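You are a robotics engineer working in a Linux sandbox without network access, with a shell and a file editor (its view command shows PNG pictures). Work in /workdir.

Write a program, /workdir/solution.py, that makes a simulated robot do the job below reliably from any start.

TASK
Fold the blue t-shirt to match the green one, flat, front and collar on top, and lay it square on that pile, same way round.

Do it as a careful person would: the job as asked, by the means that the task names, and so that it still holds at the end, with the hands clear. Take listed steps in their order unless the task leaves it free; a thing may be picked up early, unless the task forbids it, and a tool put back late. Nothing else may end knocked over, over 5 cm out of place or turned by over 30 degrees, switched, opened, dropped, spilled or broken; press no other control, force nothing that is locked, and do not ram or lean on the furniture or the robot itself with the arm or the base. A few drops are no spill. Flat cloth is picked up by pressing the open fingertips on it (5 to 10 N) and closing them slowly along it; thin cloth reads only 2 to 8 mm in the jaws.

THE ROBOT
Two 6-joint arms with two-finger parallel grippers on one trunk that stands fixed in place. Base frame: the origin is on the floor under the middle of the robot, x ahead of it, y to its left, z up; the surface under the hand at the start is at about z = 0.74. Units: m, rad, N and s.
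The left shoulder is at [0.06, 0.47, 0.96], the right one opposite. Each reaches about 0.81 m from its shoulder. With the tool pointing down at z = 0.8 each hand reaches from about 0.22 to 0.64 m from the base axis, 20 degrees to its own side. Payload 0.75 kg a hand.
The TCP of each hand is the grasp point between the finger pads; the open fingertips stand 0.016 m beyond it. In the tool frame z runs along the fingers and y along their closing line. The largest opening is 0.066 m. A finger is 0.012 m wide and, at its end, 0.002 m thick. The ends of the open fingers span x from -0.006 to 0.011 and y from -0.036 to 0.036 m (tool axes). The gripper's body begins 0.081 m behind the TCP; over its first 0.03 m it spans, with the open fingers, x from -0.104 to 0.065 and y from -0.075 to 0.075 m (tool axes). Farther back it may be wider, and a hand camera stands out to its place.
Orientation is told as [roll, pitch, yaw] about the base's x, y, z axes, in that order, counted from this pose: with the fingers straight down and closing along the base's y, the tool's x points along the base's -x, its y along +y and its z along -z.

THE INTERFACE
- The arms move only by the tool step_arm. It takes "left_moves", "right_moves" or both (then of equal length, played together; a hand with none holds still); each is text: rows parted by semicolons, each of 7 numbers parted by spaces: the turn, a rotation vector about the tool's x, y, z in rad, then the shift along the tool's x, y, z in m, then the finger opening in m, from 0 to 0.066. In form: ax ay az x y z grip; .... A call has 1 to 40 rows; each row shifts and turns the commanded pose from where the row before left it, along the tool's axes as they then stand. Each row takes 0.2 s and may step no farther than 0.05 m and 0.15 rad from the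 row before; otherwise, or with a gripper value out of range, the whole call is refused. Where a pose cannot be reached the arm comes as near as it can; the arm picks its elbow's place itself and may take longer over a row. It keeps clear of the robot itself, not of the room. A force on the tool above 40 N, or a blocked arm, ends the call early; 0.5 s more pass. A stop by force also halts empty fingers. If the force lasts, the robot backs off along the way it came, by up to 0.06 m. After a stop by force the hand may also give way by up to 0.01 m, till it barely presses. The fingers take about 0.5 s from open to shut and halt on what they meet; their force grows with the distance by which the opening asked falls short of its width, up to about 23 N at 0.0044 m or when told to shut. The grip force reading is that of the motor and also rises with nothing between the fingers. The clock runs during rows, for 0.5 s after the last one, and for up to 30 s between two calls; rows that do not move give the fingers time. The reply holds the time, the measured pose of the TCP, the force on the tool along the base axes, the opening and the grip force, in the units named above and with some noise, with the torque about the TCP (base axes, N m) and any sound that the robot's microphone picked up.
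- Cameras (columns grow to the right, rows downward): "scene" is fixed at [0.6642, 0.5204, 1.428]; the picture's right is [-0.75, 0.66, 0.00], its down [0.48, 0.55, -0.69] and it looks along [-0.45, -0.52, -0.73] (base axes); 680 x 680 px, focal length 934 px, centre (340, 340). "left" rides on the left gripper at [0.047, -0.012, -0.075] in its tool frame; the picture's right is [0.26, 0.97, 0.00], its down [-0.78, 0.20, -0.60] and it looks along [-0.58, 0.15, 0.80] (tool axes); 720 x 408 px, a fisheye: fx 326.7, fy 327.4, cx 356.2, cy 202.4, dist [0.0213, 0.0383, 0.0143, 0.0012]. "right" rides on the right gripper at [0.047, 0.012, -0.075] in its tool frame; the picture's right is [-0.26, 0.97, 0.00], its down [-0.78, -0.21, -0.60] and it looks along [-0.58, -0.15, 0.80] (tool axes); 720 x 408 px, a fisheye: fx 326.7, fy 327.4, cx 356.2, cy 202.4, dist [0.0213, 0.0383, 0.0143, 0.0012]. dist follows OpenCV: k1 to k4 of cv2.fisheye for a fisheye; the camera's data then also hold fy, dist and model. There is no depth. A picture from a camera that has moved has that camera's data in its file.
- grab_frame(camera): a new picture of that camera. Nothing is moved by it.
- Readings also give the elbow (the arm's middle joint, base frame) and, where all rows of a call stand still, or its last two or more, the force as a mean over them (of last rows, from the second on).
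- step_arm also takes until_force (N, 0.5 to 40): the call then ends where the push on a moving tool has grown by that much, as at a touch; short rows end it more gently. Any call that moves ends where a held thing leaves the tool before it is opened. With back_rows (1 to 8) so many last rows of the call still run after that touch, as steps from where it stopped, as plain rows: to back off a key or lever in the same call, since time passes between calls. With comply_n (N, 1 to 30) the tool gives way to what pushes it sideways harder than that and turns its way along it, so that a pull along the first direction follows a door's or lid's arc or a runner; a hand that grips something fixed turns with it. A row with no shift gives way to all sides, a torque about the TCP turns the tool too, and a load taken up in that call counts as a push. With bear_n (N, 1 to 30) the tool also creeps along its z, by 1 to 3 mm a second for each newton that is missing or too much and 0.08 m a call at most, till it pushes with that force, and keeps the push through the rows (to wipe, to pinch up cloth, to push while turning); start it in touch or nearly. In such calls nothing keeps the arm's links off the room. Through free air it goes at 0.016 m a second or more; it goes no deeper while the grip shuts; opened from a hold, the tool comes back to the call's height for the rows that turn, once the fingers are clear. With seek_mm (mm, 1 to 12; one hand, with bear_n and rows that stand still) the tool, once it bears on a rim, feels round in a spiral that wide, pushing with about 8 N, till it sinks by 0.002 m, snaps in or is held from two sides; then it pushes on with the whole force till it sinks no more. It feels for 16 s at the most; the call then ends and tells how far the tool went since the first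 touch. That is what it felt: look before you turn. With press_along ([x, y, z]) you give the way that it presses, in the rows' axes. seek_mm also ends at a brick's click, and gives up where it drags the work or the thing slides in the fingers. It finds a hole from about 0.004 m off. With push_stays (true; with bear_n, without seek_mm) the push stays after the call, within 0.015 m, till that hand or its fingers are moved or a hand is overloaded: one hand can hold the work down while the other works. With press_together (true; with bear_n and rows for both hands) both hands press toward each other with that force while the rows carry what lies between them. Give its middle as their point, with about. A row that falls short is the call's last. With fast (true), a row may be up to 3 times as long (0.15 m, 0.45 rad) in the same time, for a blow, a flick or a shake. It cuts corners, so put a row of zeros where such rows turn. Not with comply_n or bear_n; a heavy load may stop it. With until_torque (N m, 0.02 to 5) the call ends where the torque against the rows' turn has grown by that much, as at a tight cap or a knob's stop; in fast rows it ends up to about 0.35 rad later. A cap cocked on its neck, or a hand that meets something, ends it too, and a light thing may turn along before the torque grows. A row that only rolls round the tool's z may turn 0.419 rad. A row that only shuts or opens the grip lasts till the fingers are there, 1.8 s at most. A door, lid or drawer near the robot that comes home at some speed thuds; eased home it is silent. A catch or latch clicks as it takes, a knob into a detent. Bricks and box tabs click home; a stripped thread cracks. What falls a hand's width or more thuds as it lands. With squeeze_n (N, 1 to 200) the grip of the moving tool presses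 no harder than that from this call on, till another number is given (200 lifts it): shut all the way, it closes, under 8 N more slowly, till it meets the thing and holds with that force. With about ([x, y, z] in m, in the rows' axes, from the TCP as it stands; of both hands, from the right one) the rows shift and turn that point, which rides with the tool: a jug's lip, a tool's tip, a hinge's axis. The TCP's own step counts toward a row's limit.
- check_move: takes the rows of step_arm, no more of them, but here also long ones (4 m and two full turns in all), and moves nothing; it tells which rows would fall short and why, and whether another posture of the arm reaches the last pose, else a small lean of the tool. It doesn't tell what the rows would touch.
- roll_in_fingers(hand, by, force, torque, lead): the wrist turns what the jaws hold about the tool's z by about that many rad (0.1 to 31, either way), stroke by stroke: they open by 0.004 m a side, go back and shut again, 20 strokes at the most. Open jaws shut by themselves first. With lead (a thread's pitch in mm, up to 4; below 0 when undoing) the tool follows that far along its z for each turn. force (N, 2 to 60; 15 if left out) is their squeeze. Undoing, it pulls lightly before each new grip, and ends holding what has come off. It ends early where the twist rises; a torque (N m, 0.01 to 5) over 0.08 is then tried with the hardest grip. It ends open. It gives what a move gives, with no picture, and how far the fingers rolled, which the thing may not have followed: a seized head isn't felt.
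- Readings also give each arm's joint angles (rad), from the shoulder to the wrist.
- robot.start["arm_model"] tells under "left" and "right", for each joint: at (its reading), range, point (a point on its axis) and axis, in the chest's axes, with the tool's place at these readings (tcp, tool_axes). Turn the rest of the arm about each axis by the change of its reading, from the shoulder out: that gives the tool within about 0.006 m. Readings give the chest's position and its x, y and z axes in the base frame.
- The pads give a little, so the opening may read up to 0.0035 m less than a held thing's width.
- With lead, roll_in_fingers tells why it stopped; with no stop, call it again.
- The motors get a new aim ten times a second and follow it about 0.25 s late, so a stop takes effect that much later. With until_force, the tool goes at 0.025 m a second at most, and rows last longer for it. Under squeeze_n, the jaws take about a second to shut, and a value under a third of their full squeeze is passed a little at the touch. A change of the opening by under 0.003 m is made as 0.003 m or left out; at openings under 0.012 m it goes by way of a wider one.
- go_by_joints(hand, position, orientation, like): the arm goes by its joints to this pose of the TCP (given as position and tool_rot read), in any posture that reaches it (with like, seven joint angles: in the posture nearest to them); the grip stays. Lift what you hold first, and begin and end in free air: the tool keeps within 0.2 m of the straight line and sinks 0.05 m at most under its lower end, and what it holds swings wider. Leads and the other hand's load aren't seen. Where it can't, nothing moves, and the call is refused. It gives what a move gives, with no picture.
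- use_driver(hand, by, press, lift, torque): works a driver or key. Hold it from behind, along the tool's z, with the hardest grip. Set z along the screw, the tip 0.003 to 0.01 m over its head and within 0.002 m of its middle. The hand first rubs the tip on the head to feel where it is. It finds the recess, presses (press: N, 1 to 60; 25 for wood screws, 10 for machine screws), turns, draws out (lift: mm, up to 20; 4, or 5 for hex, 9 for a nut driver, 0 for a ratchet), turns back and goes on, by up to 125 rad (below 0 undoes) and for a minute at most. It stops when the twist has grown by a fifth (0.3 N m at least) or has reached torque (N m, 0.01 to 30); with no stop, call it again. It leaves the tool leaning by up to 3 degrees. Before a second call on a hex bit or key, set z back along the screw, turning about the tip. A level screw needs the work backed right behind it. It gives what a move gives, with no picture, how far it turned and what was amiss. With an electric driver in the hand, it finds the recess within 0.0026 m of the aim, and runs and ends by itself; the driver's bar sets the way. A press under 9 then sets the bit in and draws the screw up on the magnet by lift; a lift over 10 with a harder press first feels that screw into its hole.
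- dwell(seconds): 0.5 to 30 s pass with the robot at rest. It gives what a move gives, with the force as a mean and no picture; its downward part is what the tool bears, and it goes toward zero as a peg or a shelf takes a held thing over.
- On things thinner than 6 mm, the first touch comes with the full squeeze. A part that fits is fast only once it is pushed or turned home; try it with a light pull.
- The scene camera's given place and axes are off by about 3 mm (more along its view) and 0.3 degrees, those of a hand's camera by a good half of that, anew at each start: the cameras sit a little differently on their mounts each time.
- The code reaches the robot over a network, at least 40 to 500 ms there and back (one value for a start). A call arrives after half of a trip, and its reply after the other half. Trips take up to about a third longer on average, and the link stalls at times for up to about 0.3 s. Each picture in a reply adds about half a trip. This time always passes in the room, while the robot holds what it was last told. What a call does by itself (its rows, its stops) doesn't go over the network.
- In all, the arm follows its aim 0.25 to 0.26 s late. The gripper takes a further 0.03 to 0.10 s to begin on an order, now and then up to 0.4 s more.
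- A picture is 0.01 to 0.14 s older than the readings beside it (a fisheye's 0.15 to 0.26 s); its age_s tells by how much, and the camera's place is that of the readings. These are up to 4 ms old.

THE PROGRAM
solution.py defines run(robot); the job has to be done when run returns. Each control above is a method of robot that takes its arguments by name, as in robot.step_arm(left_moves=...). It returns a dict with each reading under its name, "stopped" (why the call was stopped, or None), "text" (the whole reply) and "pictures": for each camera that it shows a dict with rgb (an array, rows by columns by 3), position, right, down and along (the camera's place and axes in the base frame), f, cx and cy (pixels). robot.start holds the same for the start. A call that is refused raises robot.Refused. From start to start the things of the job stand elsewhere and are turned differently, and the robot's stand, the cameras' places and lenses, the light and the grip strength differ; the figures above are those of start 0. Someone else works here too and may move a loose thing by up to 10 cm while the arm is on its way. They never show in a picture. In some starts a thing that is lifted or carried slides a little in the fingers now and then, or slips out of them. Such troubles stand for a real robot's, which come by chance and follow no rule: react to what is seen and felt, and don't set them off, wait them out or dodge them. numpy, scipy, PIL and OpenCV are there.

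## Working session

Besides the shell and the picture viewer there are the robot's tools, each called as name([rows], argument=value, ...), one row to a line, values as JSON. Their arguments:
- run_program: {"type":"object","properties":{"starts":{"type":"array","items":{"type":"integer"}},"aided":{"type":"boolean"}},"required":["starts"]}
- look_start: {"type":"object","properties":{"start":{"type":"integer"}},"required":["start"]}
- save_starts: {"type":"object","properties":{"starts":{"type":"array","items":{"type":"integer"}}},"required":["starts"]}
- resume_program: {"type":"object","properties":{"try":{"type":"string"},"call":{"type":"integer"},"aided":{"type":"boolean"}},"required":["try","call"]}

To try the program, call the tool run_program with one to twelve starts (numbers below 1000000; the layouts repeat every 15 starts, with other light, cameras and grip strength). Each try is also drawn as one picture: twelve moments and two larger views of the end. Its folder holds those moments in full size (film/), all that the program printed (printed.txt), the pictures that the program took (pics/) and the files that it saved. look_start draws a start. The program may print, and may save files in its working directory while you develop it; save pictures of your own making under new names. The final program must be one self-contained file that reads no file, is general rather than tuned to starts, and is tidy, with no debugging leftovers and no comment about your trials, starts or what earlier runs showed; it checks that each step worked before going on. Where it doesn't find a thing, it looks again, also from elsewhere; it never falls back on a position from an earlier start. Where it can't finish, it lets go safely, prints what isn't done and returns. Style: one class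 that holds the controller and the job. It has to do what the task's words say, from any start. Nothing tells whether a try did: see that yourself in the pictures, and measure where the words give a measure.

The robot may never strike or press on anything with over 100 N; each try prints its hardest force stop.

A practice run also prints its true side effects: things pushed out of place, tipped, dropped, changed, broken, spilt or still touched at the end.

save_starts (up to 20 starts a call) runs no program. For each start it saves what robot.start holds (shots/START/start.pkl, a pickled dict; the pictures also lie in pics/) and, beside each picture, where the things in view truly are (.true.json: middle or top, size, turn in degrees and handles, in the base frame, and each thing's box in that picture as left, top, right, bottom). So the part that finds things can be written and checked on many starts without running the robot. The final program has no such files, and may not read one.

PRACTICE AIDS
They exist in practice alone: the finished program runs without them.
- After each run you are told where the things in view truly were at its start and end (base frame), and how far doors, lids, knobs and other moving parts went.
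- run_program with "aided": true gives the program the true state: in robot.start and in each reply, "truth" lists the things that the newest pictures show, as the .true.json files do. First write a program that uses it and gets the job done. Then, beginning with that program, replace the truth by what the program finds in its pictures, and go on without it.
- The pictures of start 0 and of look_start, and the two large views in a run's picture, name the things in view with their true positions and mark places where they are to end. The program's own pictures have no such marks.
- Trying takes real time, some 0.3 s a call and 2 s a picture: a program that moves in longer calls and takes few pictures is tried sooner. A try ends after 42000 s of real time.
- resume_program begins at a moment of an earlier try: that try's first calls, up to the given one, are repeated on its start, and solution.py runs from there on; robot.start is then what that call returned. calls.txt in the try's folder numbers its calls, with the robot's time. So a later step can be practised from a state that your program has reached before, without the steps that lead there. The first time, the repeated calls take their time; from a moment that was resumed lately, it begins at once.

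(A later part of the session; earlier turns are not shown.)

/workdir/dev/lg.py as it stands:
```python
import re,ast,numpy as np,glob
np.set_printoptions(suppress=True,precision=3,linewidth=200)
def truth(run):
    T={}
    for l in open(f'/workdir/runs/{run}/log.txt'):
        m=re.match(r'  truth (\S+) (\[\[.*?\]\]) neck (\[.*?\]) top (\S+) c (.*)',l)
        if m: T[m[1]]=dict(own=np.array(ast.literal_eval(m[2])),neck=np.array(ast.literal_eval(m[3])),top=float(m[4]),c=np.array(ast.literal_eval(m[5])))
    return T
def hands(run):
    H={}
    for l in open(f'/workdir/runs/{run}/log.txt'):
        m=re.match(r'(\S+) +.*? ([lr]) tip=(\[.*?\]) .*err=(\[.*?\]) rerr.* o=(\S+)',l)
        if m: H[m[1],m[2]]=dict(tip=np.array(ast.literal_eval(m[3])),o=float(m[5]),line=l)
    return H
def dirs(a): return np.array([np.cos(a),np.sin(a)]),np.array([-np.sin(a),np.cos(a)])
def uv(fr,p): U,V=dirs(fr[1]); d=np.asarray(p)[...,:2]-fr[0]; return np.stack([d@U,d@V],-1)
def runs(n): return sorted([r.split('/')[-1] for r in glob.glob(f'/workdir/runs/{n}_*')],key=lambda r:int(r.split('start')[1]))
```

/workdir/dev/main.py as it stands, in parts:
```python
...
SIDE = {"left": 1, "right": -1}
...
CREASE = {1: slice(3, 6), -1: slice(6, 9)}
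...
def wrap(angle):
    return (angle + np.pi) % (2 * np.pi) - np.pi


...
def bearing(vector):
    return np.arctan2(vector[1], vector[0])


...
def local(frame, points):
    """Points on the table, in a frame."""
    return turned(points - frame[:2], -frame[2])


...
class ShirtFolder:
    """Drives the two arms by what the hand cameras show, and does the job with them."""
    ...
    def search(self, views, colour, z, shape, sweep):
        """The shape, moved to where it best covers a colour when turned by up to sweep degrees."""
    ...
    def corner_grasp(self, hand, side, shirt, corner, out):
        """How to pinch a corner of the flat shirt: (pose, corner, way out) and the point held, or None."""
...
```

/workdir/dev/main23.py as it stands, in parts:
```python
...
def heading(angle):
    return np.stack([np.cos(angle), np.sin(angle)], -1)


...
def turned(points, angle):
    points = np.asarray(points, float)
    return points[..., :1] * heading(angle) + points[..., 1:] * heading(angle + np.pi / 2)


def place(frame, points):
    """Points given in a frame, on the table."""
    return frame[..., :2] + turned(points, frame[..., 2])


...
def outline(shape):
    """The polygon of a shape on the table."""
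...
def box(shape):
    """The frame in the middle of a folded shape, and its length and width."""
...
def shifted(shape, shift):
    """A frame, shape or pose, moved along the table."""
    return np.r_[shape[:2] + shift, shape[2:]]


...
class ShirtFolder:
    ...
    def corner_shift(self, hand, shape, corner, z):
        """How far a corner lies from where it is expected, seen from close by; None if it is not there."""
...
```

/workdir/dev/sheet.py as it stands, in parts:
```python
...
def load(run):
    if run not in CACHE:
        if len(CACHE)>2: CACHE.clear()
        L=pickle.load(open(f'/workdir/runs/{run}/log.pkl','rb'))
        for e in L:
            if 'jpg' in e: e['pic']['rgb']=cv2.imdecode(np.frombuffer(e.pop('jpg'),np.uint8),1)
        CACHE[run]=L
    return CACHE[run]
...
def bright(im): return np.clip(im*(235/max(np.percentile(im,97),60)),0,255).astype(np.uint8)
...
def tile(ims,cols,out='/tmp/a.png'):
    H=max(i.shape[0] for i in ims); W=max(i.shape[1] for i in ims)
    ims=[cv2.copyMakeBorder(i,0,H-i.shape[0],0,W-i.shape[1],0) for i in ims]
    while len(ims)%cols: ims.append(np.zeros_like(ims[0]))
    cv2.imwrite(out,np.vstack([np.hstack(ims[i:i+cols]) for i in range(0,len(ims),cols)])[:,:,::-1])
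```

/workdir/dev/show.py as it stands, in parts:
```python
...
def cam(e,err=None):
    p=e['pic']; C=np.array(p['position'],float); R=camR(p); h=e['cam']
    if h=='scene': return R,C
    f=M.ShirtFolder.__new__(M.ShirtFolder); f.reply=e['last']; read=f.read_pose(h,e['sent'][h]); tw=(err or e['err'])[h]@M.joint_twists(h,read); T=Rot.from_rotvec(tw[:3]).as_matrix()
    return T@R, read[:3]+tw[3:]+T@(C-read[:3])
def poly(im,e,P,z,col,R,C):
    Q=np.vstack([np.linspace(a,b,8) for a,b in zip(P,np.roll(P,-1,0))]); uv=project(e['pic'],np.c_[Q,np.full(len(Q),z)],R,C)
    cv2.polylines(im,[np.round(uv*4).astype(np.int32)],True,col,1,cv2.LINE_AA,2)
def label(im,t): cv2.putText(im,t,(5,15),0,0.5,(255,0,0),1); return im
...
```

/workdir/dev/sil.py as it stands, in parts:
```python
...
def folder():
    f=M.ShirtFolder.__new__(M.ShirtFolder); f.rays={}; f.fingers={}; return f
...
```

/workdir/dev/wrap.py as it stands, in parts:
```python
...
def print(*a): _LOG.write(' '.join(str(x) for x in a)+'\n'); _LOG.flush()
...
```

```bash
cd /workdir/dev; export PYTHONPATH=.:$PYTHONPATH; python3 hem2.py 018 020 022 023; python3 score.py 023; cat ../runs/023_start65/log.txt | cut -c1-220 | head -70
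```

```text
018  0    2.7    0.8    1.5   -1.7    1.6    1.5    2.0    1.0   -0.4    2.7    8.1    1.6    0.2   -3.9    0.8   -0.2   17.6
018  1    7.0    0.2    1.2   -2.0    3.5    3.6   -8.0    0.0   -0.7   -6.1   -5.4    8.5    4.8  -22.8   -2.8   -3.2   -8.9
018  2    5.9    0.0   -2.2   -1.0   -1.0   -1.6   -6.0    2.0    3.0   -2.3   -2.7    0.0   -6.2   -5.9  -13.0   -6.6   -0.2
018  3    4.3   -0.3    1.3   -1.3    2.5    1.5   -8.0   -3.0    0.5   -2.9   -4.9    2.9    1.1  -11.9   -4.1   -3.6    4.2
018  5   -3.9    0.3   -0.8    2.2    0.7    0.5    0.0   -1.0    0.6   -2.5   -2.6   -0.2    0.0    6.4    4.5    4.5    1.8
018  6   -1.7    0.3    1.0    0.6    4.2    2.6    1.0    2.0   -1.7    2.0    2.3    8.3    5.6  -30.3   -9.7  -10.7   -7.3
018  7    5.5   -0.0    1.3   -2.0    2.7    2.3   -4.0   -1.0   -1.1    1.5    2.7    3.3    6.3   -3.8   12.3   11.1    2.3
018  9    2.9   -0.3   -2.6    1.3   -6.0   -3.8   -5.0   -4.0    1.1   -0.2    0.4    1.4    3.5    3.2    4.1    4.5   -4.3
018 10   -0.4    1.1    3.4   -7.0    4.1    5.5   -6.0   -6.0   -1.9   -4.8    0.2   13.0    7.1  -26.8    2.5   -4.9   -0.6
018 11    3.3    1.0    3.2   -8.3    9.5    8.7   -1.0    3.0   -0.8   -8.9   -5.5   11.4    5.6  -22.8    4.1   -2.8   12.5
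018 13    7.5   -0.2   -1.6    0.3   -2.4   -3.7  -11.0   -4.0   -0.2    4.7    5.1    1.5    1.2  -11.2   -9.8   -9.8  -14.0
018 14    4.4    0.8   -1.0    0.8   -4.4   -2.4   -5.0   -1.0   -1.8   -5.1   -0.9   -4.4   -2.7    3.0  -10.1  -12.3   -5.8
020 15    0.2    0.4   -0.2   -0.2   -1.1   -0.2   -5.0   -4.0    0.2    2.4    4.1    2.0    4.0  -19.3   -3.0  -13.5   -3.5
020 16    1.2   -0.0   -1.2    1.3   -3.5   -2.5   -2.0    0.0   -0.4    1.2    2.8   -3.2    6.1    2.5    7.3    5.9   14.6
020 17    1.6    1.1    1.6   -1.9    4.2    2.9   -2.0    0.0   -4.0    1.9    5.6    6.9    5.2  -11.5    6.1    6.7    3.1
020 18    3.2    0.1    0.8   -1.9    1.3    0.4   -7.0   -3.0   -1.9    1.7    3.5    5.5    0.9  -13.8   -2.6   -2.5    3.3
020 19    2.0   -0.3    0.1   -0.4   -1.5   -0.7   -1.0   -4.0    1.1   -0.5   -1.8    0.4    0.9  -10.7   -6.9   -7.4    5.2
020 20   -1.1    1.4    2.6   -1.9    4.1    2.0   -2.0    2.0   -1.6    0.4    4.2    3.5    0.4   -4.3    2.4    2.4   14.8
020 21   -1.6    0.7    0.9   -0.5    3.7    4.4   -2.0   -1.0   -1.5   -1.0    2.5    4.7    2.9   -8.5    2.6    3.1   -3.4
020 22    1.2    0.9    1.1   -1.6    4.1    3.7    0.0    1.0   -1.4    0.4    4.6    6.9    4.4  -12.9    6.7    6.8    3.2
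020 23   -1.2    0.2    0.1   -0.6   -3.8    0.3   -4.0   -5.0   -0.7    4.0    6.8    0.6   -0.9   -2.9   -4.7   -4.7    4.4
020 26    2.0    0.0   -0.6    0.3   -2.4   -0.3   -4.0   -5.0   -0.2   -3.4   -2.3    7.0    3.6  -17.8   -5.4   -5.5    6.7
020 27   -0.1    0.1   -1.2    0.5   -3.6   -1.5   -2.0   -2.0   -0.3    3.1    3.6   -2.5    1.4    3.7    1.7   -2.3    9.6
020 29    0.5    0.4   -0.1   -2.9    1.0    0.4   -2.0    3.0    2.1   -2.6   -1.5    4.7   -0.8   -8.7   -2.4   -2.9    5.8
022 45    0.0    0.3   -1.1    1.7   -1.4   -2.9   -3.0    0.0    0.7    1.5    3.0   -0.3   -0.7  -14.5  -13.5  -12.0   -0.0
022 46    3.4    0.2   -1.3   -0.3    0.4    1.3    0.0    0.0    1.9   -2.1   -0.5    1.3   -0.3    4.0    2.8    2.7    8.1
022 47    0.3    0.5    3.6   -1.5    5.8    5.3    0.0    0.0   -2.5    3.4    4.3    7.5    5.4   -9.5    6.1    6.6   11.3
022 48    2.8   -0.2    2.1    1.5    3.7    4.2   -4.0   -5.0   -3.3   -3.7   -3.6   10.3    8.0  -23.7    2.7    2.7    4.6
022 49    2.4    0.1    0.6   -0.3    1.2    3.6    0.0   -3.0    0.0   -3.1   -2.8    5.9    3.5   -9.5    8.6    7.6    5.2
022 51   -1.8    0.2    0.8    0.9   -1.5   -0.7   -1.0    2.0    2.6    3.1    3.9    0.9    3.1  -13.6   -6.3   -6.3   -7.0
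022 52    1.4    1.0    1.8   -1.7    7.1    6.0   -5.0   -2.0   -2.0    6.8    9.6   10.0    6.1  -30.1   -0.9   -2.9   -1.2
022 53    0.7    0.5   -0.7    1.6   -3.5   -2.4   -3.0   -3.0   -1.4    1.3    3.8    0.9    0.2    0.8   -0.3   -7.3   -2.6
022 54    3.7    0.2   -1.1   -1.1   -0.7   -0.2   -8.0   -3.0   -0.6   -1.2    1.5    3.8    0.5   -7.9   -1.7   -1.7    1.5
022 57    3.1    0.8    0.6   -1.1   -0.0    1.3   -5.0   -2.0    0.6    0.1    6.2    1.1    2.0   -8.0   -6.2  -11.9    0.4
022 58    2.9    0.3    0.3   -0.8   -1.0    1.4   -3.0   -1.0   -1.4    0.4    3.9    8.9    4.2  -24.8   -9.5   -9.5    6.5
022 59   -1.4   -0.6   -0.3    0.2   -0.9    0.2   -1.0   -1.0    1.7    2.9    0.5   -0.2   -0.7    4.6   -2.0   -2.5   -4.0
023 60    4.5    1.8    1.9   -2.4    4.0   -1.2   -6.0   -2.0   -2.8   -1.7    6.0    2.5    0.9  -12.6   -9.8  -31.2    5.3
023 61    3.3    0.7   -0.5   -0.5    3.9   -2.0   -5.0   -2.0   -0.1   -3.1   -1.5   -0.9    1.5   -5.2   -9.6  -20.6   -8.2
023 62    2.4    0.4    3.7   -0.4    4.6   -1.9   -1.0    1.0   -1.6    1.5    2.0    5.3    5.6  -23.2   -9.8  -10.3   -3.2
023 63    3.0   -0.2    1.7   -2.7    2.9   -3.5   -5.0   -1.0   -3.5   -2.9   -3.0    3.0    1.0  -18.9   -7.4  -17.7   10.0
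023 64    3.7    0.1    0.8   -0.8    1.5   -2.0   -6.0   -5.0    0.7   -4.9   -3.4    2.4   -1.6  -12.1   -3.1   -9.9    4.3
023 66   -0.9    1.0    1.3   -0.0    4.2   -1.9   -4.0   -4.0    1.1    0.3    4.5   -0.4   -0.7  -12.1  -16.7  -20.2    4.5
023 67    3.4    0.7    0.4   -1.4    1.4   -0.8   -3.0    1.0   -3.9    1.4    5.9    3.2    2.1  -18.0  -11.0  -14.2    0.4
023 68    0.2    0.3    1.6   -0.5    2.3   -1.6   -2.0   -3.0    0.3    2.4    4.2    1.9   -1.2   -8.3   -9.0   -8.5    5.6
023 69    2.4    0.2    1.7    0.0    2.0   -2.0   -7.0   -8.0   -1.1   -0.3    1.5    1.0    0.8   -7.8   -1.9  -20.1   20.8
023 70    1.4   -0.3    1.8   -0.1   -2.4   -2.8   -5.0   -4.0   -2.5    0.5   -1.1   -0.7   -1.8   -4.6   -9.1   -9.6    1.8
023 71    2.6    0.1    0.6   -0.0   -0.1   -2.1   -4.0   -1.0   -1.7    2.8    4.1    1.9    1.9  -11.5   -8.5   -8.0   -6.3
        strip fiterr  hemln collar   grip gripdn   dzup   dzdn  dopen  vgrip    vdn   fold collar  vfold   vfar  dneck   dhem
mean      1.9    0.4    0.6   -0.8    1.1    0.4   -3.5   -1.6   -0.7   -0.2    1.7    3.3    2.0  -10.6   -2.9   -5.4    2.5
sd        2.4    0.5    1.5    1.9    3.2    2.9    2.7    2.5    1.6    3.1    3.7    3.9    2.9    9.3    6.6    8.6    7.1
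fold     0.05   0.25   0.59  -0.58   0.65   0.78   0.04   0.07  -0.40  -0.22  -0.09   1.00   0.68  -0.77   0.29   0.26   0.03
collar  -0.04   0.13   0.45  -0.24   0.42   0.58   0.16   0.03  -0.44   0.03   0.08   0.68   1.00  -0.54   0.49   0.35  -0.03
vfold   -0.12  -0.21  -0.54   0.41  -0.56  -0.42   0.14  -0.03   0.37   0.09   0.00  -0.77  -0.54   1.00   0.24   0.25   0.15
vfar    -0.12   0.00   0.13  -0.19   0.16   0.54   0.31   0.04  -0.12  -0.08  -0.07   0.29   0.49   0.24   1.00   0.82   0.34
dneck   -0.14  -0.21  -0.04  -0.01   0.01   0.49   0.38   0.23   0.05   0.06  -0.08   0.26   0.35   0.25   0.82   1.00   0.15
dhem    -0.12   0.13   0.29  -0.24   0.18   0.16   0.30  -0.02  -0.11  -0.11   0.01   0.03  -0.03   0.15   0.34   0.15   1.00
 60 len  236 wid sh  179 fold  180 | edges far  +21 near  -14 L  +15 R   +6 | neck v  +7 ang +8.4 skew  -3 hem u  -40  -42 v +104 -103 top  33 open 0.32 | pile  13  -2 t=237.4 
 61 len  241 wid sh  182 fold  161 | edges far   +3 near   +8 L  -11 R   +4 | neck v  -1 ang -0.1 skew +13 hem u  -43  -44 v  +46  -82 top  35 open 0.29 | pile   1  +2 t=259.3 
 62 len  230 wid sh  191 fold  171 | edges far   +0 near   +0 L   -2 R   +4 | neck v  -4 ang -1.2 skew +13 hem u  -19  -32 v  +37  -74 top  34 open 0.28 | pile  10  +0 t=206.0 
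 63 len  234 wid sh  170 fold  163 | edges far   +4 near   +0 L   -6 R  -10 | neck v  -6 ang -2.0 skew  +7 hem u  -21  -21 v  +42  -61 top  31 open 0.28 | pile  56 +14 t=273.5 ['Not done: put the pile back (the pile is not back in its place).']
 64 len  219 wid sh  181 fold  173 | edges far   +1 near  -12 L   +1 R   -4 | neck v  +3 ang +2.7 skew  -7 hem u   -2  -18 v  +63  -57 top  35 open 0.28 | pile  11  -1 t=221.4 
 65 len  473 wid sh  288 fold  204 | edges far +410 near -165 L +408 R -209 | neck v  +5 ang -21.6 skew +63 hem u -456 -379 v +298 +434 top -11 open 0.72 | pile   0  +0 t=127.1 ['Not done: fold the sides in, fold the hem up, lay the shirt square on the pile (a side of the shirt could not be folded in).']
 66 len  233 wid sh  191 fold  164 | edges far   -6 near  +10 L   -3 R   +6 | neck v  -6 ang +1.3 skew  +2 hem u  -26  -32 v  +33  -70 top  32 open 0.29 | pile  19  -1 t=219.5 
 67 len  228 wid sh  172 fold  170 | edges far   +6 near   -7 L   -7 R   -7 | neck v  -3 ang +1.1 skew  -1 hem u  -31  -52 v  +54  -73 top  37 open 0.29 | pile  13  -2 t=238.1 
 68 len  244 wid sh  191 fold  161 | edges far   +4 near  +10 L   -0 R   +2 | neck v  -6 ang -3.2 skew +13 hem u  -35  -47 v  +53  -84 top  33 open 0.3 | pile   6  -2 t=232.5 
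 69 len  225 wid sh  207 fold  163 | edges far   -2 near   -2 L   +7 R  +11 | neck v +23 ang +1.4 skew  -5 hem u  -14  -19 v  +31 -105 top  35 open 0.28 | pile   6  +2 t=247.2 
 70 len  236 wid sh  187 fold  162 | edges far   +6 near   +1 L   -1 R   -2 | neck v  -5 ang -2.6 skew +13 hem u  -22  -22 v  +53  -66 top  31 open 0.28 | pile  10  -3 t=223.2 
 71 len  229 wid sh  181 fold  175 | edges far   -4 near   +4 L   +2 R   -7 | neck v  +0 ang +1.6 skew  +3 hem u  -24  -36 v  +49  -67 top  35 open 0.29 | pile  10  -5 t=203.1 
{'lean': 1}
CAL {'left': [1.3, 0.3, -0.6, -3.2, 0.7, 1.8], 'right': [1.5, -0.1, -0.5, -3.7, -0.0, -1.0]} fr=[0.198, -0.049] -4.1 cuts=[nan, nan, nan, nan, nan, nan] t 15.6
  truth cal [[0.185, -0.212, 0.742], [0.207, 0.12, 0.742], [0.559, 0.182, 0.743], [0.524, -0.321, 0.743]] neck [0.629, -0.075, 0.742] top 0.748 c [[0.559, 0.182, 0.743], [0.207, 0.12, 0.742], [0.185, -0.212, 0.742], [0.5
FIT cal green 2 1.0 fr=[0.149, -0.638] 31.2 cuts=[226.0, 82.0, 92.0, 227.0, 91.0, 96.0] box=[0.439, -0.465] 32.0 [0.224, 0.181] t=25.9 w=81 c=18
  pile {'green': ([0.44, -0.46], 31.0), 'red': ([0.442, -0.471], 28.0)}
FIT cal blue 2 1.0 fr=[0.196, -0.051] -3.7 cuts=[nan, nan, nan, nan, nan, nan] t=29.6 w=93 c=21
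  truth cal [[0.185, -0.212, 0.742], [0.207, 0.12, 0.742], [0.559, 0.182, 0.743], [0.524, -0.321, 0.743]] neck [0.629, -0.075, 0.742] top 0.748 c [[0.559, 0.182, 0.743], [0.207, 0.12, 0.742], [0.185, -0.212, 0.742], [0.5
BRING [0.06 0.  ]
FIT pre blue 2 1.0 fr=[0.253, -0.047] -4.4 cuts=[nan, nan, nan, nan, nan, nan] t=40.5 w=288 c=27
  truth pre [[0.242, -0.208, 0.742], [0.268, 0.124, 0.742], [0.618, 0.182, 0.742], [0.579, -0.321, 0.742]] neck [0.684, -0.076, 0.742] top 0.748 c [[0.618, 0.182, 0.742], [0.268, 0.124, 0.742], [0.242, -0.208, 0.742], [0
  shift L left [3. 6.]
  shift L right [-0.  1.]
  Lpress     c=32 t=50.0 w=335 l tip=[0.619, 0.173, 0.742] rot=[-20, 13, -7] err=[2, -5, 13] F=[-7.2, 3.7, 7.9] o=0.0397
  Lpress     c=32 t=50.0 w=335 r tip=[0.284, 0.118, 0.748] rot=[46, 10, 9] err=[5, 5, 19] F=[-3.5, -8.0, 11.1] o=0.0403
  truth L [[0.242, -0.208, 0.742], [0.268, 0.124, 0.742], [0.618, 0.182, 0.742], [0.579, -0.321, 0.742]] neck [0.684, -0.076, 0.742] top 0.748 c [[0.618, 0.182, 0.742], [0.268, 0.124, 0.742], [0.242, -0.208, 0.742], [0.5
  Lshut      c=33 t=51.3 w=388 l tip=[0.62, 0.169, 0.743] rot=[-20, 13, -8] err=[2, -9, 14] F=[-4.2, 1.5, 9.9] o=0.002
  Lshut      c=33 t=51.3 w=388 r tip=[0.286, 0.119, 0.748] rot=[46, 11, 9] err=[8, 5, 19] F=[-1.3, -8.5, 11.7] o=0.0028
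  truth L [[0.242, -0.208, 0.742], [0.268, 0.124, 0.742], [0.618, 0.182, 0.742], [0.579, -0.321, 0.742]] neck [0.684, -0.076, 0.742] top 0.748 c [[0.618, 0.182, 0.742], [0.268, 0.124, 0.742], [0.242, -0.208, 0.742], [0.5
CREASE 1 [0.075 0.101]
GRASP {'left': ([0.618, 0.17], [-20.1, 13.1, -4.8], [0.331, 0.227]), 'right': ([0.28, 0.116], [45.6, 8.4, 8.6], [0.024, 0.144])} goal [0.283 0.005 0.105]
  Lheld      c=34 t=53.9 w=495 l tip=[0.587, 0.255, 0.793] rot=[-10, 0, -1] err=[-2, -4, 0] F=[-8.7, 4.4, 0.2] o=0.0019
  Lheld      c=34 t=53.9 w=495 r tip=[0.291, 0.141, 0.755] rot=[56, 7, 17] err=[-1, -4, -13] F=[1.3, 5.4, -0.5] o=0.0024
  truth L [[0.242, -0.208, 0.742], [0.268, 0.124, 0.742], [0.618, 0.182, 0.742], [0.579, -0.321, 0.742]] neck [0.684, -0.076, 0.742] top 0.748 c [[0.618, 0.182, 0.742], [0.268, 0.124, 0.742], [0.242, -0.208, 0.742], [0.5
  Lheld      c=35 t=57.6 w=611 l tip=[0.633, 0.009, 0.775] rot=[6, 34, -28] err=[1, -1, 7] F=[1.3, 0.2, 1.6] o=0.0018
  Lheld      c=35 t=57.6 w=611 r tip=[0.311, 0.017, 0.752] rot=[-27, 13, 23] err=[-3, -3, -16] F=[1.5, 2.4, -1.7] o=0.0024
  truth L [[0.242, -0.208, 0.742], [0.268, 0.124, 0.742], [0.618, 0.182, 0.742], [0.579, -0.321, 0.742]] neck [0.684, -0.076, 0.742] top 0.748 c [[0.618, 0.182, 0.742], [0.268, 0.124, 0.742], [0.242, -0.208, 0.742], [0.5
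  Ldown      c=35 t=57.6 w=611 l tip=[0.633, 0.009, 0.775] rot=[6, 34, -28] err=[1, -1, 7] F=[1.3, 0.2, 1.6] o=0.0018
  Ldown      c=35 t=57.6 w=611 r tip=[0.311, 0.017, 0.752] rot=[-27, 13, 23] err=[-3, -3, -16] F=[1.5, 2.4, -1.7] o=0.0024
  truth L [[0.242, -0.208, 0.742], [0.268, 0.124, 0.742], [0.618, 0.182, 0.742], [0.579, -0.321, 0.742]] neck [0.684, -0.076, 0.742] top 0.748 c [[0.618, 0.182, 0.742], [0.268, 0.124, 0.742], [0.242, -0.208, 0.742], [0.5
FIT L blue 2 1.0 fr=[0.259, -0.008] 6.3 cuts=[6.0, 72.0, 95.0, nan, nan, nan] t=65.3 w=704 c=40
  truth L [[0.282, -0.167, 0.742], [0.297, 0.01, 0.758], [0.613, -0.007, 0.757], [0.629, -0.218, 0.742]] neck [0.693, 0.042, 0.742] top 0.772 c [[0.629, -0.218, 0.742], [0.676, 0.13, 0.748], [0.257, 0.065, 0.744], [0.282
  other 0.71
BRING [0.04 0.  ]
FIT pre blue 2 1.0 fr=[0.284, -0.046] 12.4 cuts=[7.0, 77.0, 95.0, nan, nan, nan] t=76.4 w=803 c=46
  truth pre [[0.325, -0.203, 0.742], [0.322, -0.021, 0.757], [0.636, -0.009, 0.757], [0.677, -0.216, 0.742]] neck [0.711, 0.049, 0.742] top 0.771 c [[0.677, -0.216, 0.742], [0.686, 0.135, 0.747], [0.276, 0.031, 0.744], [
BRING [0.   0.04]
FIT pre blue 2 1.0 fr=[0.286, -0.044] 13.5 cuts=[4.0, 74.0, 82.0, nan, nan, nan] t=87.4 w=902 c=52
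  truth pre [[0.326, -0.204, 0.742], [0.323, -0.022, 0.757], [0.636, -0.009, 0.756], [0.687, -0.199, 0.741]] neck [0.71, 0.05, 0.742] top 0.771 c [[0.687, -0.199, 0.741], [0.686, 0.135, 0.747], [0.277, 0.03, 0.743], [0.3
BRING [0.   0.04]
FIT pre blue 2 0.95 fr=[0.29, -0.049] 15.3 cuts=[3.0, 76.0, 77.0, nan, nan, nan] t=98.5 w=1006 c=58
  truth pre [[0.333, -0.208, 0.742], [0.326, -0.026, 0.757], [0.637, -0.008, 0.756], [0.702, -0.167, 0.741]] neck [0.711, 0.051, 0.742] top 0.771 c [[0.698, -0.178, 0.742], [0.686, 0.136, 0.747], [0.279, 0.025, 0.743], [
BRING [0.   0.04]
FIT pre blue 2 0.98 fr=[0.29, -0.052] 18.9 cuts=[11.0, 67.0, 72.0, nan, nan, nan] t=109.6 w=1117 c=64
  truth pre [[0.356, -0.211, 0.742], [0.332, -0.031, 0.757], [0.645, 0.01, 0.756], [0.688, -0.174, 0.741]] neck [0.714, 0.075, 0.742] top 0.771 c [[0.688, -0.174, 0.741], [0.681, 0.157, 0.747], [0.282, 0.016, 0.744], [0.
BRING [-0.02  0.04]
FIT pre blue 2 0.97 fr=[0.291, -0.013] 12.2 cuts=[-7.0, 41.0, 81.0, nan, nan, nan] t=121.1 w=1227 c=70
  truth pre [[0.33, -0.178, 0.742], [0.326, -0.022, 0.758], [0.641, 0.007, 0.756], [0.685, -0.179, 0.741]] neck [0.713, 0.07, 0.742] top 0.771 c [[0.685, -0.179, 0.741], [0.682, 0.155, 0.748], [0.279, 0.029, 0.742], [0.3
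Not done: fold the sides in, fold the hem up, lay the shirt square on the pile (a side of the shirt could not be folded in).
  predown    c=70 t=121.1 w=1227 l tip=[0.483, 0.171, 1.034] rot=[-90, 3, -2] err=[-3, 1, 4] F=[-8.2, 5.3, -3.3] o=0.066
  predown    c=70 t=121.1 w=1227 r tip=[0.484, -0.141, 1.032] rot=[90, 6, 5] err=[-2, 0, 2] F=[-6.5, -4.6, -3.7] o=0.066
  truth pre [[0.33, -0.178, 0.742], [0.326, -0.022, 0.758], [0.641, 0.007, 0.756], [0.685, -0.179, 0.741]] neck [0.713, 0.07, 0.742] top 0.771 c [[0.685, -0.179, 0.741], [0.682, 0.155, 0.748], [0.279, 0.029, 0.742], [0.3
  truth end [[0.33, -0.178, 0.742], [0.326, -0.022, 0.758], [0.641, 0.007, 0.756], [0.685, -0.179, 0.741]] neck [0.713, 0.07, 0.742] top 0.771 c [[0.685, -0.179, 0.741], [0.682, 0.155, 0.748], [0.279, 0.029, 0.742], [0.3
END 127.1 {'blue': {'name': 'blue t-shirt', 'centre': [0.527, -0.011, 0.745], 'corners': [[0.685, -0.179, 0.741], [0.682, 0.155, 0.748], [0.279, 0.029, 0.742], [0.33, -0.178, 0.742]], 'top_z': 0.771, 'own_corners': [[0.3
```

```bash
cd /workdir/dev; export PYTHONPATH=.:$PYTHONPATH; cat > feas.py <<'E'
import re,ast,sys,numpy as np
from lg import runs
import main as M
def F(err):
    f=M.ShirtFolder.__new__(M.ShirtFolder); f.joint_errors={h:np.radians(e) for h,e in err.items()}; f.trunk=M.TRUNK_FRONT+0.004; return f
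for n in sys.argv[1:]:
  for r in runs(n):
    t=open(f'/workdir/runs/{r}/log.txt').read()
    err=ast.literal_eval(re.search(r'^CAL (\{.*?\})',t,re.M)[1]); f=F(err)
    m=re.search(r'^CREASE (\S+).*?goal \[(.*?)\].*?^FIT [LR] blue \d+ \S+ fr=(\[.*?\]) (\S+)',t,re.M|re.S)
    if not m: continue
    side=-int(m[1]); xy=ast.literal_eval(m[3]); a=float(m[4]); sh=np.r_[xy,np.radians(a),[np.nan]*6]
    def ok(d):
        s=sh+np.r_[d,np.zeros(6)]
        g=[f.corner_grasp(h,side,s,M.CUFF_CORNER,(0.27,0.96)) if q==side else f.corner_grasp(h,side,s,M.HEM_CORNER,(-1,1)) for h,q in M.SIDE.items()]
        return 'o' if all(g) else ('L' if g[1] else 'R' if g[0] else 'x')
    print(r,side,xy,a,'goal',m[2],'dx',''.join(ok([d,0,0]) for d in np.arange(-0.04,0.001,0.005))+'|'+''.join(ok([d,0,0]) for d in np.arange(0.01,0.081,0.01)),'dy',''.join(ok([0,d,0]) for d in np.arange(-0.06,0.061,0.02)),flush=True)
E
time python3 feas.py 020 022 023
```

```text
020_start15 1 [0.277, 0.017] -8.9 goal  0.283 -0.005 -0.105 dx ooooooooo|ooooooRx dy oooooRR
020_start16 1 [0.272, 0.01] -9.2 goal  0.283 -0.005 -0.105 dx Roooooooo|oooooooL dy oooooRR
020_start17 1 [0.276, 0.001] -6.0 goal  0.283 -0.005 -0.105 dx RRRRooooo|oooooooo dy ooooooR
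020_start18 1 [0.27, 0.007] -7.1 goal  0.283 -0.005 -0.105 dx RRRRRRooo|oooooooo dy ooooooR
020_start19 1 [0.268, 0.009] -8.0 goal  0.283 -0.005 -0.105 dx RRRRooooo|oooooooo dy oooooRR
020_start20 -1 [0.271, -0.025] 10.5 goal 0.283 0.005 0.105 dx LLLLLLLoo|oooooLLx dy LLooooo
020_start21 1 [0.262, -0.004] -4.3 goal  0.283 -0.005 -0.105 dx RRRRRRRoo|oooooooo dy ooooooR
020_start22 1 [0.271, 0.004] -6.6 goal  0.283 -0.005 -0.105 dx RRRRooooo|oooooooo dy ooooooR
020_start23 1 [0.267, 0.008] -7.7 goal  0.283 -0.005 -0.105 dx RRRRooooo|oooooooo dy ooooooR
020_start26 1 [0.279, 0.013] -9.3 goal  0.283 -0.005 -0.105 dx RRRRRoooo|ooooooxx dy oooooRR
020_start27 1 [0.277, 0.019] -10.0 goal  0.283 -0.005 -0.105 dx RRooooooo|oooooRxx dy oooooRR
020_start29 1 [0.265, 0.006] -6.5 goal  0.283 -0.005 -0.105 dx RRRRRRooo|oooooooo dy ooooooR
022_start45 1 [0.273, 0.012] -8.4 goal  0.283 -0.005 -0.105 dx ooooooooo|ooooooox dy oooooRR
022_start46 1 [0.28, 0.022] -11.5 goal  0.283 -0.005 -0.105 dx Roooooooo|ooooRxxx dy oooooRR
022_start47 1 [0.272, -0.002] -5.2 goal  0.283 -0.005 -0.105 dx RRRRRRooo|oooooooo dy ooooooR
022_start48 1 [0.272, 0.001] -7.3 goal  0.283 -0.005 -0.105 dx RRRRRRooo|oooooooo dy ooooooR
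022_start49 1 [0.268, 0.004] -7.0 goal  0.283 -0.005 -0.105 dx RRRRRRooo|oooooooo dy ooooooR
022_start51 1 [0.267, -0.005] -6.1 goal  0.283 -0.005 -0.105 dx RRRRRoooo|oooooooo dy ooooooR
022_start52 1 [0.267, 0.01] -5.0 goal  0.283 -0.005 -0.105 dx RRRRRoooo|oooooooo dy oooooRR
022_start53 1 [0.273, 0.006] -7.5 goal  0.283 -0.005 -0.105 dx RRRoooooo|oooooooo dy ooooooR
022_start54 1 [0.276, 0.024] -10.7 goal  0.283 -0.005 -0.105 dx RRRoooooo|ooooRRxx dy oooooRR
022_start57 1 [0.265, 0.015] -9.2 goal  0.283 -0.005 -0.105 dx RRRRRoooo|oooooooR dy oooooRR
022_start58 1 [0.276, 0.011] -8.3 goal  0.283 -0.005 -0.105 dx RRooooooo|ooooooox dy oooooRR
022_start59 1 [0.266, 0.01] -8.4 goal  0.283 -0.005 -0.105 dx RRRRooooo|oooooooo dy oooooRR
023_start60 1 [0.278, 0.007] -7.4 goal  0.283 -0.005 -0.105 dx ooooooooo|oooooooL dy oooooRR
023_start61 1 [0.27, 0.006] -7.9 goal  0.283 -0.005 -0.105 dx RRRRRoooo|oooooooo dy ooooooR
023_start62 1 [0.277, 0.004] -6.8 goal  0.283 -0.005 -0.105 dx RRRRooooo|oooooooo dy ooooooR
023_start63 1 [0.274, 0.009] -7.9 goal  0.283 -0.005 -0.105 dx RRRRRRooo|oooooooo dy oooooRR
023_start64 1 [0.272, 0.004] -6.6 goal  0.283 -0.005 -0.105 dx RRRRRoooo|oooooooo dy ooooooR
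023_start65 -1 [0.259, -0.008] 6.3 goal 0.283 0.005 0.105 dx LLLLLLLLL|oooooooo dy LLLLLoo
023_start66 1 [0.262, 0.001] -5.8 goal  0.283 -0.005 -0.105 dx RRRRRRooo|oooooooo dy ooooooR
023_start67 1 [0.276, 0.012] -7.8 goal  0.283 -0.005 -0.105 dx RRooooooo|oooooooR dy oooooRR
023_start68 1 [0.271, -0.002] -6.5 goal  0.283 -0.005 -0.105 dx RRRRooooo|oooooooo dy ooooooR
023_start69 1 [0.274, 0.003] -8.2 goal  0.283 -0.005 -0.105 dx RRRRooooo|oooooooL dy ooooooR
023_start70 1 [0.276, 0.007] -7.9 goal  0.283 -0.005 -0.105 dx RRRoooooo|oooooooL dy oooooRR
023_start71 1 [0.275, 0.007] -7.5 goal  0.283 -0.005 -0.105 dx RRRRRRooo|oooooooo dy oooooRR
real	0m32.836s
user	0m32.967s
sys	0m0.056s
```

```bash
cd /workdir/dev; export PYTHONPATH=.:$PYTHONPATH; cat > hem4.py <<'E'
import re,ast,sys,numpy as np
from lg import runs
import main as M
def tr(l):
    m=re.match(r'  truth \w+ (\[\[.*?\]\]) neck (\[.*?\]) top (\S+) c (.*)',l); own,n,c=[np.array(ast.literal_eval(m[i])) for i in(1,2,4)]
    o=np.argsort(np.linalg.norm(c[:,:2]-n[:2],axis=1)); near=c[o[2:],:2]; far=c[o[:2],:2]
    return dict(own=own,n=n[:2],near=near[np.argsort(-near[:,1])],far=far[np.argsort(-far[:,1])])
rows=[]
for n in sys.argv[1:]:
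  for r in runs(n):
    L=open(f'/workdir/runs/{r}/log.txt').read().split('\n')
    try:
        i=[j for j,l in enumerate(L) if l.startswith('  shift H')][0]; k=[j for j,l in enumerate(L) if l.startswith('FIT H')][0]
    except IndexError: continue
    s=tr([l for l in L[:i] if l.startswith('  truth')][-1]); p=tr(L[k+1])
    H=[tr(L[j+1]) for j in range(i,k) if L[j].startswith('  Hheld') and ' r tip' in L[j]]
    T={}
    for l in L[i:k]:
        m=re.match(r'  (H\w+) .* ([lr]) tip=(\[.*?\]) .* o=(\S+)',l)
        if m: T.setdefault((m[1],m[2]),[]).append(np.r_[ast.literal_eval(m[3]),float(m[4])])
    if len(H)!=2: continue
    a=M.bearing(s['far'].mean(0)-s['near'].mean(0)); fr=np.r_[s['near'].mean(0),a]; loc=lambda q:M.local(fr,np.array(q)[...,:2])*1000; D=np.degrees
    line=lambda q:D(M.wrap(M.bearing(q[0][:2]-q[1][:2])-np.pi/2-a))
    sh=[T[('Hshut',h)][-1] for h in 'lr']; up=[T[('Hheld',h)][0] for h in 'lr']; dn=[T[('Hheld',h)][1] for h in 'lr']
    N=[loc(x['n'])-loc(s['n']) for x in H+[p]]
    pa=D(M.bearing(p['far'].mean(0)-p['near'].mean(0))-a)
    row=[line(sh),line(up),line(dn),(up[0][2]-up[1][2])*1000,loc(sh).mean(0)[1],loc(up).mean(0)[1],loc(dn).mean(0)[1],*N[0],*N[1],*N[2],pa,line(p['near'])-pa,loc(p['own'][:2]).mean(0)[1]-loc(s['own'][:2]).mean(0)[1]-N[2][1]]
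    rows.append(row); print(r[:3],r[9:].rjust(2),' '.join(f'{x:6.1f}' for x in row))
R=np.array(rows); N='g gup gdn dzup vsh vup vdn nu1 nv1 nu2 nv2 nu3 nv3 rot skew mism'.split()
print('      ',' '.join(f'{x[:6]:>6}' for x in N)); print('mean  ',' '.join(f'{x:6.1f}' for x in R.mean(0))); print('sd    ',' '.join(f'{x:6.1f}' for x in R.std(0)))
C=np.corrcoef(R.T)
for j in (8,12,13,14,15): print(f'{N[j]:6}',' '.join(f'{x:6.2f}' for x in C[j]))
E
python3 hem4.py 018 020; python3 hem4.py 022;python3 hem4.py 023
```

```text
018  0    1.6    1.3    1.5    2.0    2.7    3.4    8.1 -125.2   -1.0 -120.1   -0.2 -120.1   -0.2    1.3    0.3   17.8
018  1    3.5    3.2    3.6   -8.0   -6.1   -6.0   -5.4 -135.8   -6.6 -130.4   -3.2 -130.4   -3.2    5.6    2.9   -5.7
018  2   -1.0   -0.6   -1.6   -6.0   -2.3   -1.7   -2.7 -133.4   -6.4 -131.4   -6.6 -131.4   -6.6   -2.0    2.0    6.4
018  3    2.5    1.6    1.5   -8.0   -2.9   -2.9   -4.9 -134.7   -5.0 -127.6   -3.5 -126.6   -3.6    2.3    0.6    7.8
018  5    0.7   -0.3    0.5    0.0   -2.5   -6.3   -2.6 -132.5    2.9 -124.6    4.5 -124.6    4.5   -0.5    0.3   -2.7
018  6    4.2    4.3    2.6    1.0    2.0    0.6    2.3 -130.6  -15.9 -123.7  -10.7 -123.7  -10.7    5.7    2.6    3.4
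018  7    2.7    3.9    2.3   -4.0    1.5    3.2    2.7 -129.9    7.6 -124.5   11.1 -124.5   11.1    4.6   -1.3   -8.8
018  9   -6.0   -3.8   -3.8   -5.0   -0.2    1.8    0.4 -134.0    2.8 -126.9    4.5 -126.9    4.5    0.3    1.1   -8.8
018 10    4.1    4.0    5.5   -6.0   -4.8   -5.7    0.2 -144.9   -9.0 -137.0   -4.9 -137.0   -4.9    8.6    4.4    4.4
018 11    9.5    7.9    8.7   -1.0   -8.9   -9.1   -5.5 -134.8   -9.3 -126.4   -3.8 -126.4   -2.8    7.5    3.9   15.3
018 13   -2.4   -0.6   -3.7  -11.0    4.7    6.0    5.1 -136.5  -10.3 -132.4   -9.8 -132.4   -9.8    0.4    1.1   -4.2
018 14   -4.4   -2.5   -2.4   -5.0   -5.1   -4.9   -0.9 -137.0   -7.5 -126.3  -12.3 -126.3  -12.3   -3.7   -0.7    6.5
020 15   -1.1    0.9   -0.2   -5.0    2.4    1.1    4.1 -140.0  -13.5 -139.0  -12.5 -139.0  -13.5    4.5   -2.5   10.0
020 16   -3.5   -2.1   -2.5   -2.0    1.2    1.2    2.8 -138.9    5.0 -136.9    6.9 -136.9    5.9    1.4   -4.6    8.6
020 17    4.2    2.2    2.9   -2.0    1.9    0.2    5.6 -138.0    2.8 -133.9    6.7 -133.9    6.7    5.1    1.9   -3.5
020 18    1.3   -0.7    0.4   -7.0    1.7    2.4    3.5 -136.5   -4.4 -133.4   -2.5 -133.4   -2.5    3.3    2.2    5.9
020 19   -1.5    0.5   -0.7   -1.0   -0.5   -1.3   -1.8 -136.4   -8.3 -133.3   -7.4 -133.3   -7.4    1.1   -0.7   12.6
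020 20    4.1    0.3    2.0   -2.0    0.4   -2.1    4.2 -138.1    1.4 -135.1    2.4 -135.1    2.4    2.0    1.5   12.3
020 21    3.7    3.8    4.4   -2.0   -1.0   -3.4    2.5 -136.1    2.1 -135.1    3.1 -135.1    3.1    3.2    1.5   -6.6
020 22    4.1    3.5    3.7    0.0    0.4   -1.1    4.6 -137.1   -1.1 -129.9    6.8 -129.9    6.8    5.5    1.3   -3.5
020 23   -3.8    0.4    0.3   -4.0    4.0    4.9    6.8 -134.9   -3.9 -126.9   -4.7 -126.9   -4.7   -0.5    1.1    9.1
020 26   -2.4   -1.5   -0.3   -4.0   -3.4   -3.2   -2.3 -143.4  -10.1 -132.3   -5.5 -132.3   -5.5    3.6    3.4   12.2
020 27   -3.6   -1.5   -1.5   -2.0    3.1    4.5    3.6 -140.0   -2.3 -140.0   -2.3 -140.0   -2.3   -0.6   -1.9   12.0
020 29    1.0    2.1    0.4   -2.0   -2.6   -2.7   -1.5 -139.0   -3.8 -135.0   -2.9 -136.0   -2.9    1.9    2.8    8.6
            g    gup    gdn   dzup    vsh    vup    vdn    nu1    nv1    nu2    nv2    nu3    nv3    rot   skew   mism
mean      0.7    1.1    1.0   -3.5   -0.6   -0.9    1.2 -136.2   -3.9 -130.9   -2.0 -130.9   -2.0    2.5    1.0    4.6
sd        3.7    2.6    2.9    3.1    3.4    3.9    3.8    4.1    5.9    5.1    6.4    5.2    6.4    3.0    2.1    7.9
nv1     -0.05  -0.17  -0.06   0.24   0.19   0.16   0.25   0.23   1.00   0.07   0.92   0.07   0.91  -0.19  -0.35  -0.37
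nv3      0.23   0.11   0.21   0.33   0.10   0.05   0.18   0.20   0.91   0.11   1.00   0.11   1.00   0.16  -0.13  -0.43
rot      0.75   0.77   0.79   0.09  -0.24  -0.30  -0.08  -0.21  -0.19  -0.11   0.15  -0.10   0.16   1.00   0.45  -0.13
skew     0.52   0.45   0.54  -0.11  -0.47  -0.46  -0.32  -0.11  -0.35   0.16  -0.17   0.15  -0.13   0.45   1.00  -0.08
mism    -0.04  -0.06   0.01   0.28  -0.07  -0.05  -0.01  -0.12  -0.37  -0.12  -0.43  -0.11  -0.43  -0.13  -0.08   1.00
022 45   -1.4    0.0   -2.9   -3.0    1.5    1.0    3.0    0.0    0.0    0.0    0.0 -141.0  -12.0    0.3   -0.6   12.0
022 46    0.4    1.8    1.3    0.0   -2.1   -1.2   -0.5    0.0    0.0    0.0    0.0 -131.1    2.7   -0.3    1.6    5.4
022 47    5.8    4.7    5.3    0.0    3.4    2.6    4.3    0.0    0.0    0.0    0.0 -129.0    6.6    4.5    3.0    4.7
022 48    3.7    4.8    4.2   -4.0   -3.7   -3.0   -3.6    0.0    0.0    0.0    0.0 -136.0    2.7    7.8    2.5    1.9
022 49    1.2    2.0    3.6    0.0   -3.1   -4.1   -2.8    0.0    0.0    0.0    0.0 -132.8    7.6    5.2    0.6   -2.4
022 51   -1.5    0.2   -0.7   -1.0    3.1    2.5    3.9    0.0    0.0    0.0    0.0 -134.9   -6.3    2.1   -1.3   -0.7
022 52    7.1    6.1    6.0   -5.0    6.8    5.0    9.6    0.0    0.0    0.0    0.0 -125.1   -2.9    8.4    1.6    1.7
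022 53   -3.5   -0.7   -2.4   -3.0    1.3    1.9    3.8    0.0    0.0    0.0    0.0 -133.1   -7.3   -0.3    1.2    4.7
022 54   -0.7    0.4   -0.2   -8.0   -1.2    0.0    1.5    0.0    0.0    0.0    0.0 -130.4   -1.7    1.8    2.0    3.1
022 57   -0.0    2.6    1.3   -5.0    0.1    1.4    6.2    0.0    0.0    0.0    0.0 -130.8  -11.9    0.5    0.6   12.3
022 58   -1.0    2.1    1.4   -3.0    0.4    0.9    3.9    0.0    0.0    0.0    0.0 -130.6   -9.5    4.3    4.6   15.9
022 59   -0.9    0.2    0.2   -1.0    2.9    3.2    0.5    0.0    0.0    0.0    0.0 -138.0   -2.5   -1.9    1.7   -1.6
            g    gup    gdn   dzup    vsh    vup    vdn    nu1    nv1    nu2    nv2    nu3    nv3    rot   skew   mism
mean      0.8    2.0    1.4   -2.8    0.8    0.9    2.5    0.0    0.0    0.0    0.0 -132.7   -2.9    2.7    1.5    4.7
sd        3.0    2.1    2.7    2.4    2.9    2.5    3.6    0.0    0.0    0.0    0.0    4.1    6.5    3.2    1.5    5.6
nv1       nan    nan    nan    nan    nan    nan    nan    nan    nan    nan    nan    nan    nan    nan    nan    nan
nv3      0.55   0.42   0.64   0.42  -0.30  -0.44  -0.54    nan    nan    nan    nan   0.25   1.00   0.40   0.26  -0.65
rot      0.77   0.82   0.80  -0.15   0.03  -0.15   0.05    nan    nan    nan    nan   0.46   0.40   1.00   0.32  -0.16
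skew     0.30   0.41   0.45  -0.11  -0.12  -0.06  -0.06    nan    nan    nan    nan   0.43   0.26   0.32   1.00   0.28
mism    -0.23  -0.04  -0.26  -0.26  -0.04   0.09   0.36    nan    nan    nan    nan   0.02  -0.65  -0.16   0.28   1.00
023 60    4.0   -1.3   -1.2   -6.0   -1.7   -1.2    6.0    0.0    0.0    0.0    0.0 -125.8  -31.2    0.8    1.6   36.5
023 61    3.9   -0.8   -2.0   -5.0   -3.1   -4.4   -1.5    0.0    0.0    0.0    0.0 -131.4  -20.6   -1.2    0.4   12.4
023 62    4.6   -1.5   -1.9   -1.0    1.5   -0.1    2.0    0.0    0.0    0.0    0.0 -136.5  -10.3    3.9    1.4    7.2
023 63    2.9   -3.0   -3.5   -5.0   -2.9   -3.4   -3.0    0.0    0.0    0.0    0.0 -139.1  -17.7    3.5   -0.5   27.7
023 64    1.5   -2.5   -2.0   -6.0   -4.9   -3.7   -3.4    0.0    0.0    0.0    0.0 -139.9   -9.9    2.6   -0.2   14.2
023 66    4.2   -0.4   -1.9   -4.0    0.3   -1.0    4.5    0.0    0.0    0.0    0.0 -132.7  -20.2   -1.3    0.9   24.7
023 67    1.4   -0.2   -0.8   -3.0    1.4    2.8    5.9    0.0    0.0    0.0    0.0 -132.1  -14.2    2.0    1.1   14.6
023 68    2.3   -1.5   -1.6   -2.0    2.4    2.1    4.2    0.0    0.0    0.0    0.0 -135.0   -8.5   -0.2    2.1   14.1
023 69    2.0   -1.6   -2.0   -7.0   -0.3    0.2    1.5    0.0    0.0    0.0    0.0 -139.0  -20.1    1.7   -0.7   41.0
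023 70   -2.4   -3.2   -2.8   -5.0    0.5   -0.3   -1.1    0.0    0.0    0.0    0.0 -136.3   -9.6   -1.3    0.6   11.5
023 71   -0.1   -1.3   -2.1   -4.0    2.8    3.6    4.1    0.0    0.0    0.0    0.0 -132.5   -8.0    0.8    1.1    1.8
            g    gup    gdn   dzup    vsh    vup    vdn    nu1    nv1    nu2    nv2    nu3    nv3    rot   skew   mism
mean      2.2   -1.6   -2.0   -4.4   -0.4   -0.5    1.7    0.0    0.0    0.0    0.0 -134.6  -15.5    1.0    0.7   18.7
sd        2.0    0.9    0.7    1.7    2.4    2.5    3.3    0.0    0.0    0.0    0.0    4.0    6.9    1.8    0.8   11.7
nv1       nan    nan    nan    nan    nan    nan    nan    nan    nan    nan    nan    nan    nan    nan    nan    nan
nv3     -0.55  -0.30  -0.22   0.51   0.40   0.39  -0.22    nan    nan    nan    nan  -0.55   1.00   0.13   0.10  -0.78
rot      0.21  -0.24  -0.11   0.13  -0.15  -0.02  -0.18    nan    nan    nan    nan  -0.44   0.13   1.00  -0.24   0.07
skew     0.15   0.46   0.60   0.70   0.63   0.54   0.73    nan    nan    nan    nan   0.64   0.10  -0.24   1.00  -0.38
mism     0.33  -0.02   0.02  -0.62  -0.34  -0.27   0.09    nan    nan    nan    nan   0.05  -0.78   0.07  -0.38   1.00
numpy/lib/_function_base_impl.py:3065: RuntimeWarning: invalid value encountered in divide
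  c /= stddev[:, None]
numpy/lib/_function_base_impl.py:3066: RuntimeWarning: invalid value encountered in divide
  c /= stddev[None, :]
numpy/lib/_function_base_impl.py:3065: RuntimeWarning: invalid value encountered in divide
  c /= stddev[:, None]
numpy/lib/_function_base_impl.py:3066: RuntimeWarning: invalid value encountered in divide
  c /= stddev[None, :]
```

```bash
cd /workdir/dev; export PYTHONPATH=.:$PYTHONPATH; cat > hem5.py <<'E'
import re,ast,sys,numpy as np
from show import *
from lg import runs
from sil import folder
rows=[];ims=[]
for n in sys.argv[1:]:
  for r in runs(n):
    L=load(r); H=[e for e in L if e['tag']=='Hheld']
    if len(H)<6: continue
    i0=[i for i,e in enumerate(L) if e['tag']=='H'][0]; fe=[e for e in L[:i0] if 'fit' in e][-1]; strip=fe['fit']['shape']
    neck=lambda e:np.array([o for o in e['read']['truth'] if 'blue' in o['name']][0]['neck'][:2])
    fr,size=M.box(strip); a=fr[2]; true=M.turned(neck(H[0])-neck(fe),-a)*1000
    exp=M.shifted(strip,-0.136*M.heading(a)); f=folder(); row=list(true+[136,0])
    for e in H[1:3]:
        h=e['cam']; s=M.SIDE[h]
        f.robot=type('R',(),{'grab_frame':staticmethod(lambda camera:{'pictures':{camera:e['pic']}})}); f.reply=e['last']; f.sent=e['sent']; f.joint_errors=e['err']
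        corner=M.place(exp,(M.SHOULDER_U,-s*exp[M.CREASE[-s]][2]))
        sh=f.corner_shift(h,exp,corner,M.TABLE+0.005)
        row+=[np.nan]*2 if sh is None else list(M.turned(sh,-a)*1000)
        im=bright(e['pic']['rgb']); R,C=cam(e); P=M.outline(exp); poly(im,e,P,0.745,(255,0,0),R,C)
        if sh is not None: poly(im,e,P+sh,0.745,(255,255,0),R,C)
        ims.append(label(cv2.resize(im,None,fx=0.6,fy=0.6,interpolation=cv2.INTER_AREA),r))
    rows.append(row); print(r,np.round(row,1))
R=np.array(rows); E=R[:,2:]-np.tile(R[:,:2],2); print(np.nanmean(E,0).round(1),np.nanstd(E,0).round(1)); E=(E[:,:2]+E[:,2:])/2; print(np.nanmean(E,0),np.nanstd(E,0))
tile(ims[:16],4)
E
python3 hem5.py 020 018
```

```text
020_start15 [ -4.1 -12.5   nan   nan   nan   nan]
020_start16 [-2.9  5.   nan  nan  nan  nan]
020_start17 [-1.9  5.5  nan  nan  nan  nan]
020_start18 [-0.5 -4.1  nan  nan  nan  nan]
020_start19 [-0.3 -9.   nan  nan  nan  nan]
020_start20 [-2.   4.8  nan  nan  nan  nan]
020_start21 [-0.1  3.9  nan  nan  nan  nan]
020_start22 [-1.1  1.1  nan  nan  nan  nan]
020_start23 [ 1.  -3.3  nan  nan  nan  nan]
020_start26 [ -7.4 -10.1   nan   nan   nan   nan]
020_start27 [-4. -2. nan nan nan nan]
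020_start29 [-3.1 -2.7  nan  nan  nan  nan]
018_start0 [10.8  0.6  nan  nan  nan  nan]
018_start1 [ 0.2 -6.   nan  nan  nan  nan]
018_start2 [ 2.6 -6.4  nan  nan  nan  nan]
018_start3 [ 1.3 -5.7  nan  nan  nan  nan]
018_start5 [3.5 3.7 nan nan nan nan]
018_start6 [  5.3 -15.2   nan   nan   nan   nan]
018_start7 [6.1 7.5 nan nan nan nan]
018_start9 [2.  2.1 nan nan nan nan]
018_start10 [-9.1 -6.3  nan  nan  nan  nan]
018_start11 [ 1.1 -6.9  nan  nan  nan  nan]
018_start13 [ -0.5 -10.8   nan   nan   nan   nan]
018_start14 [-1.1 -5.6  nan  nan  nan  nan]
[nan nan nan nan] [nan nan nan nan]
[nan nan] [nan nan]/workdir/dev/hem5.py:24: RuntimeWarning: Mean of empty slice
  R=np.array(rows); E=R[:,2:]-np.tile(R[:,:2],2); print(np.nanmean(E,0).round(1),np.nanstd(E,0).round(1)); E=(E[:,:2]+E[:,2:])/2; print(np.nanmean(E,0),np.nanstd(E,0))
numpy/lib/_nanfunctions_impl.py:2015: RuntimeWarning: Degrees of freedom <= 0 for slice.
  var = nanvar(a, axis=axis, dtype=dtype, out=out, ddof=ddof,
```

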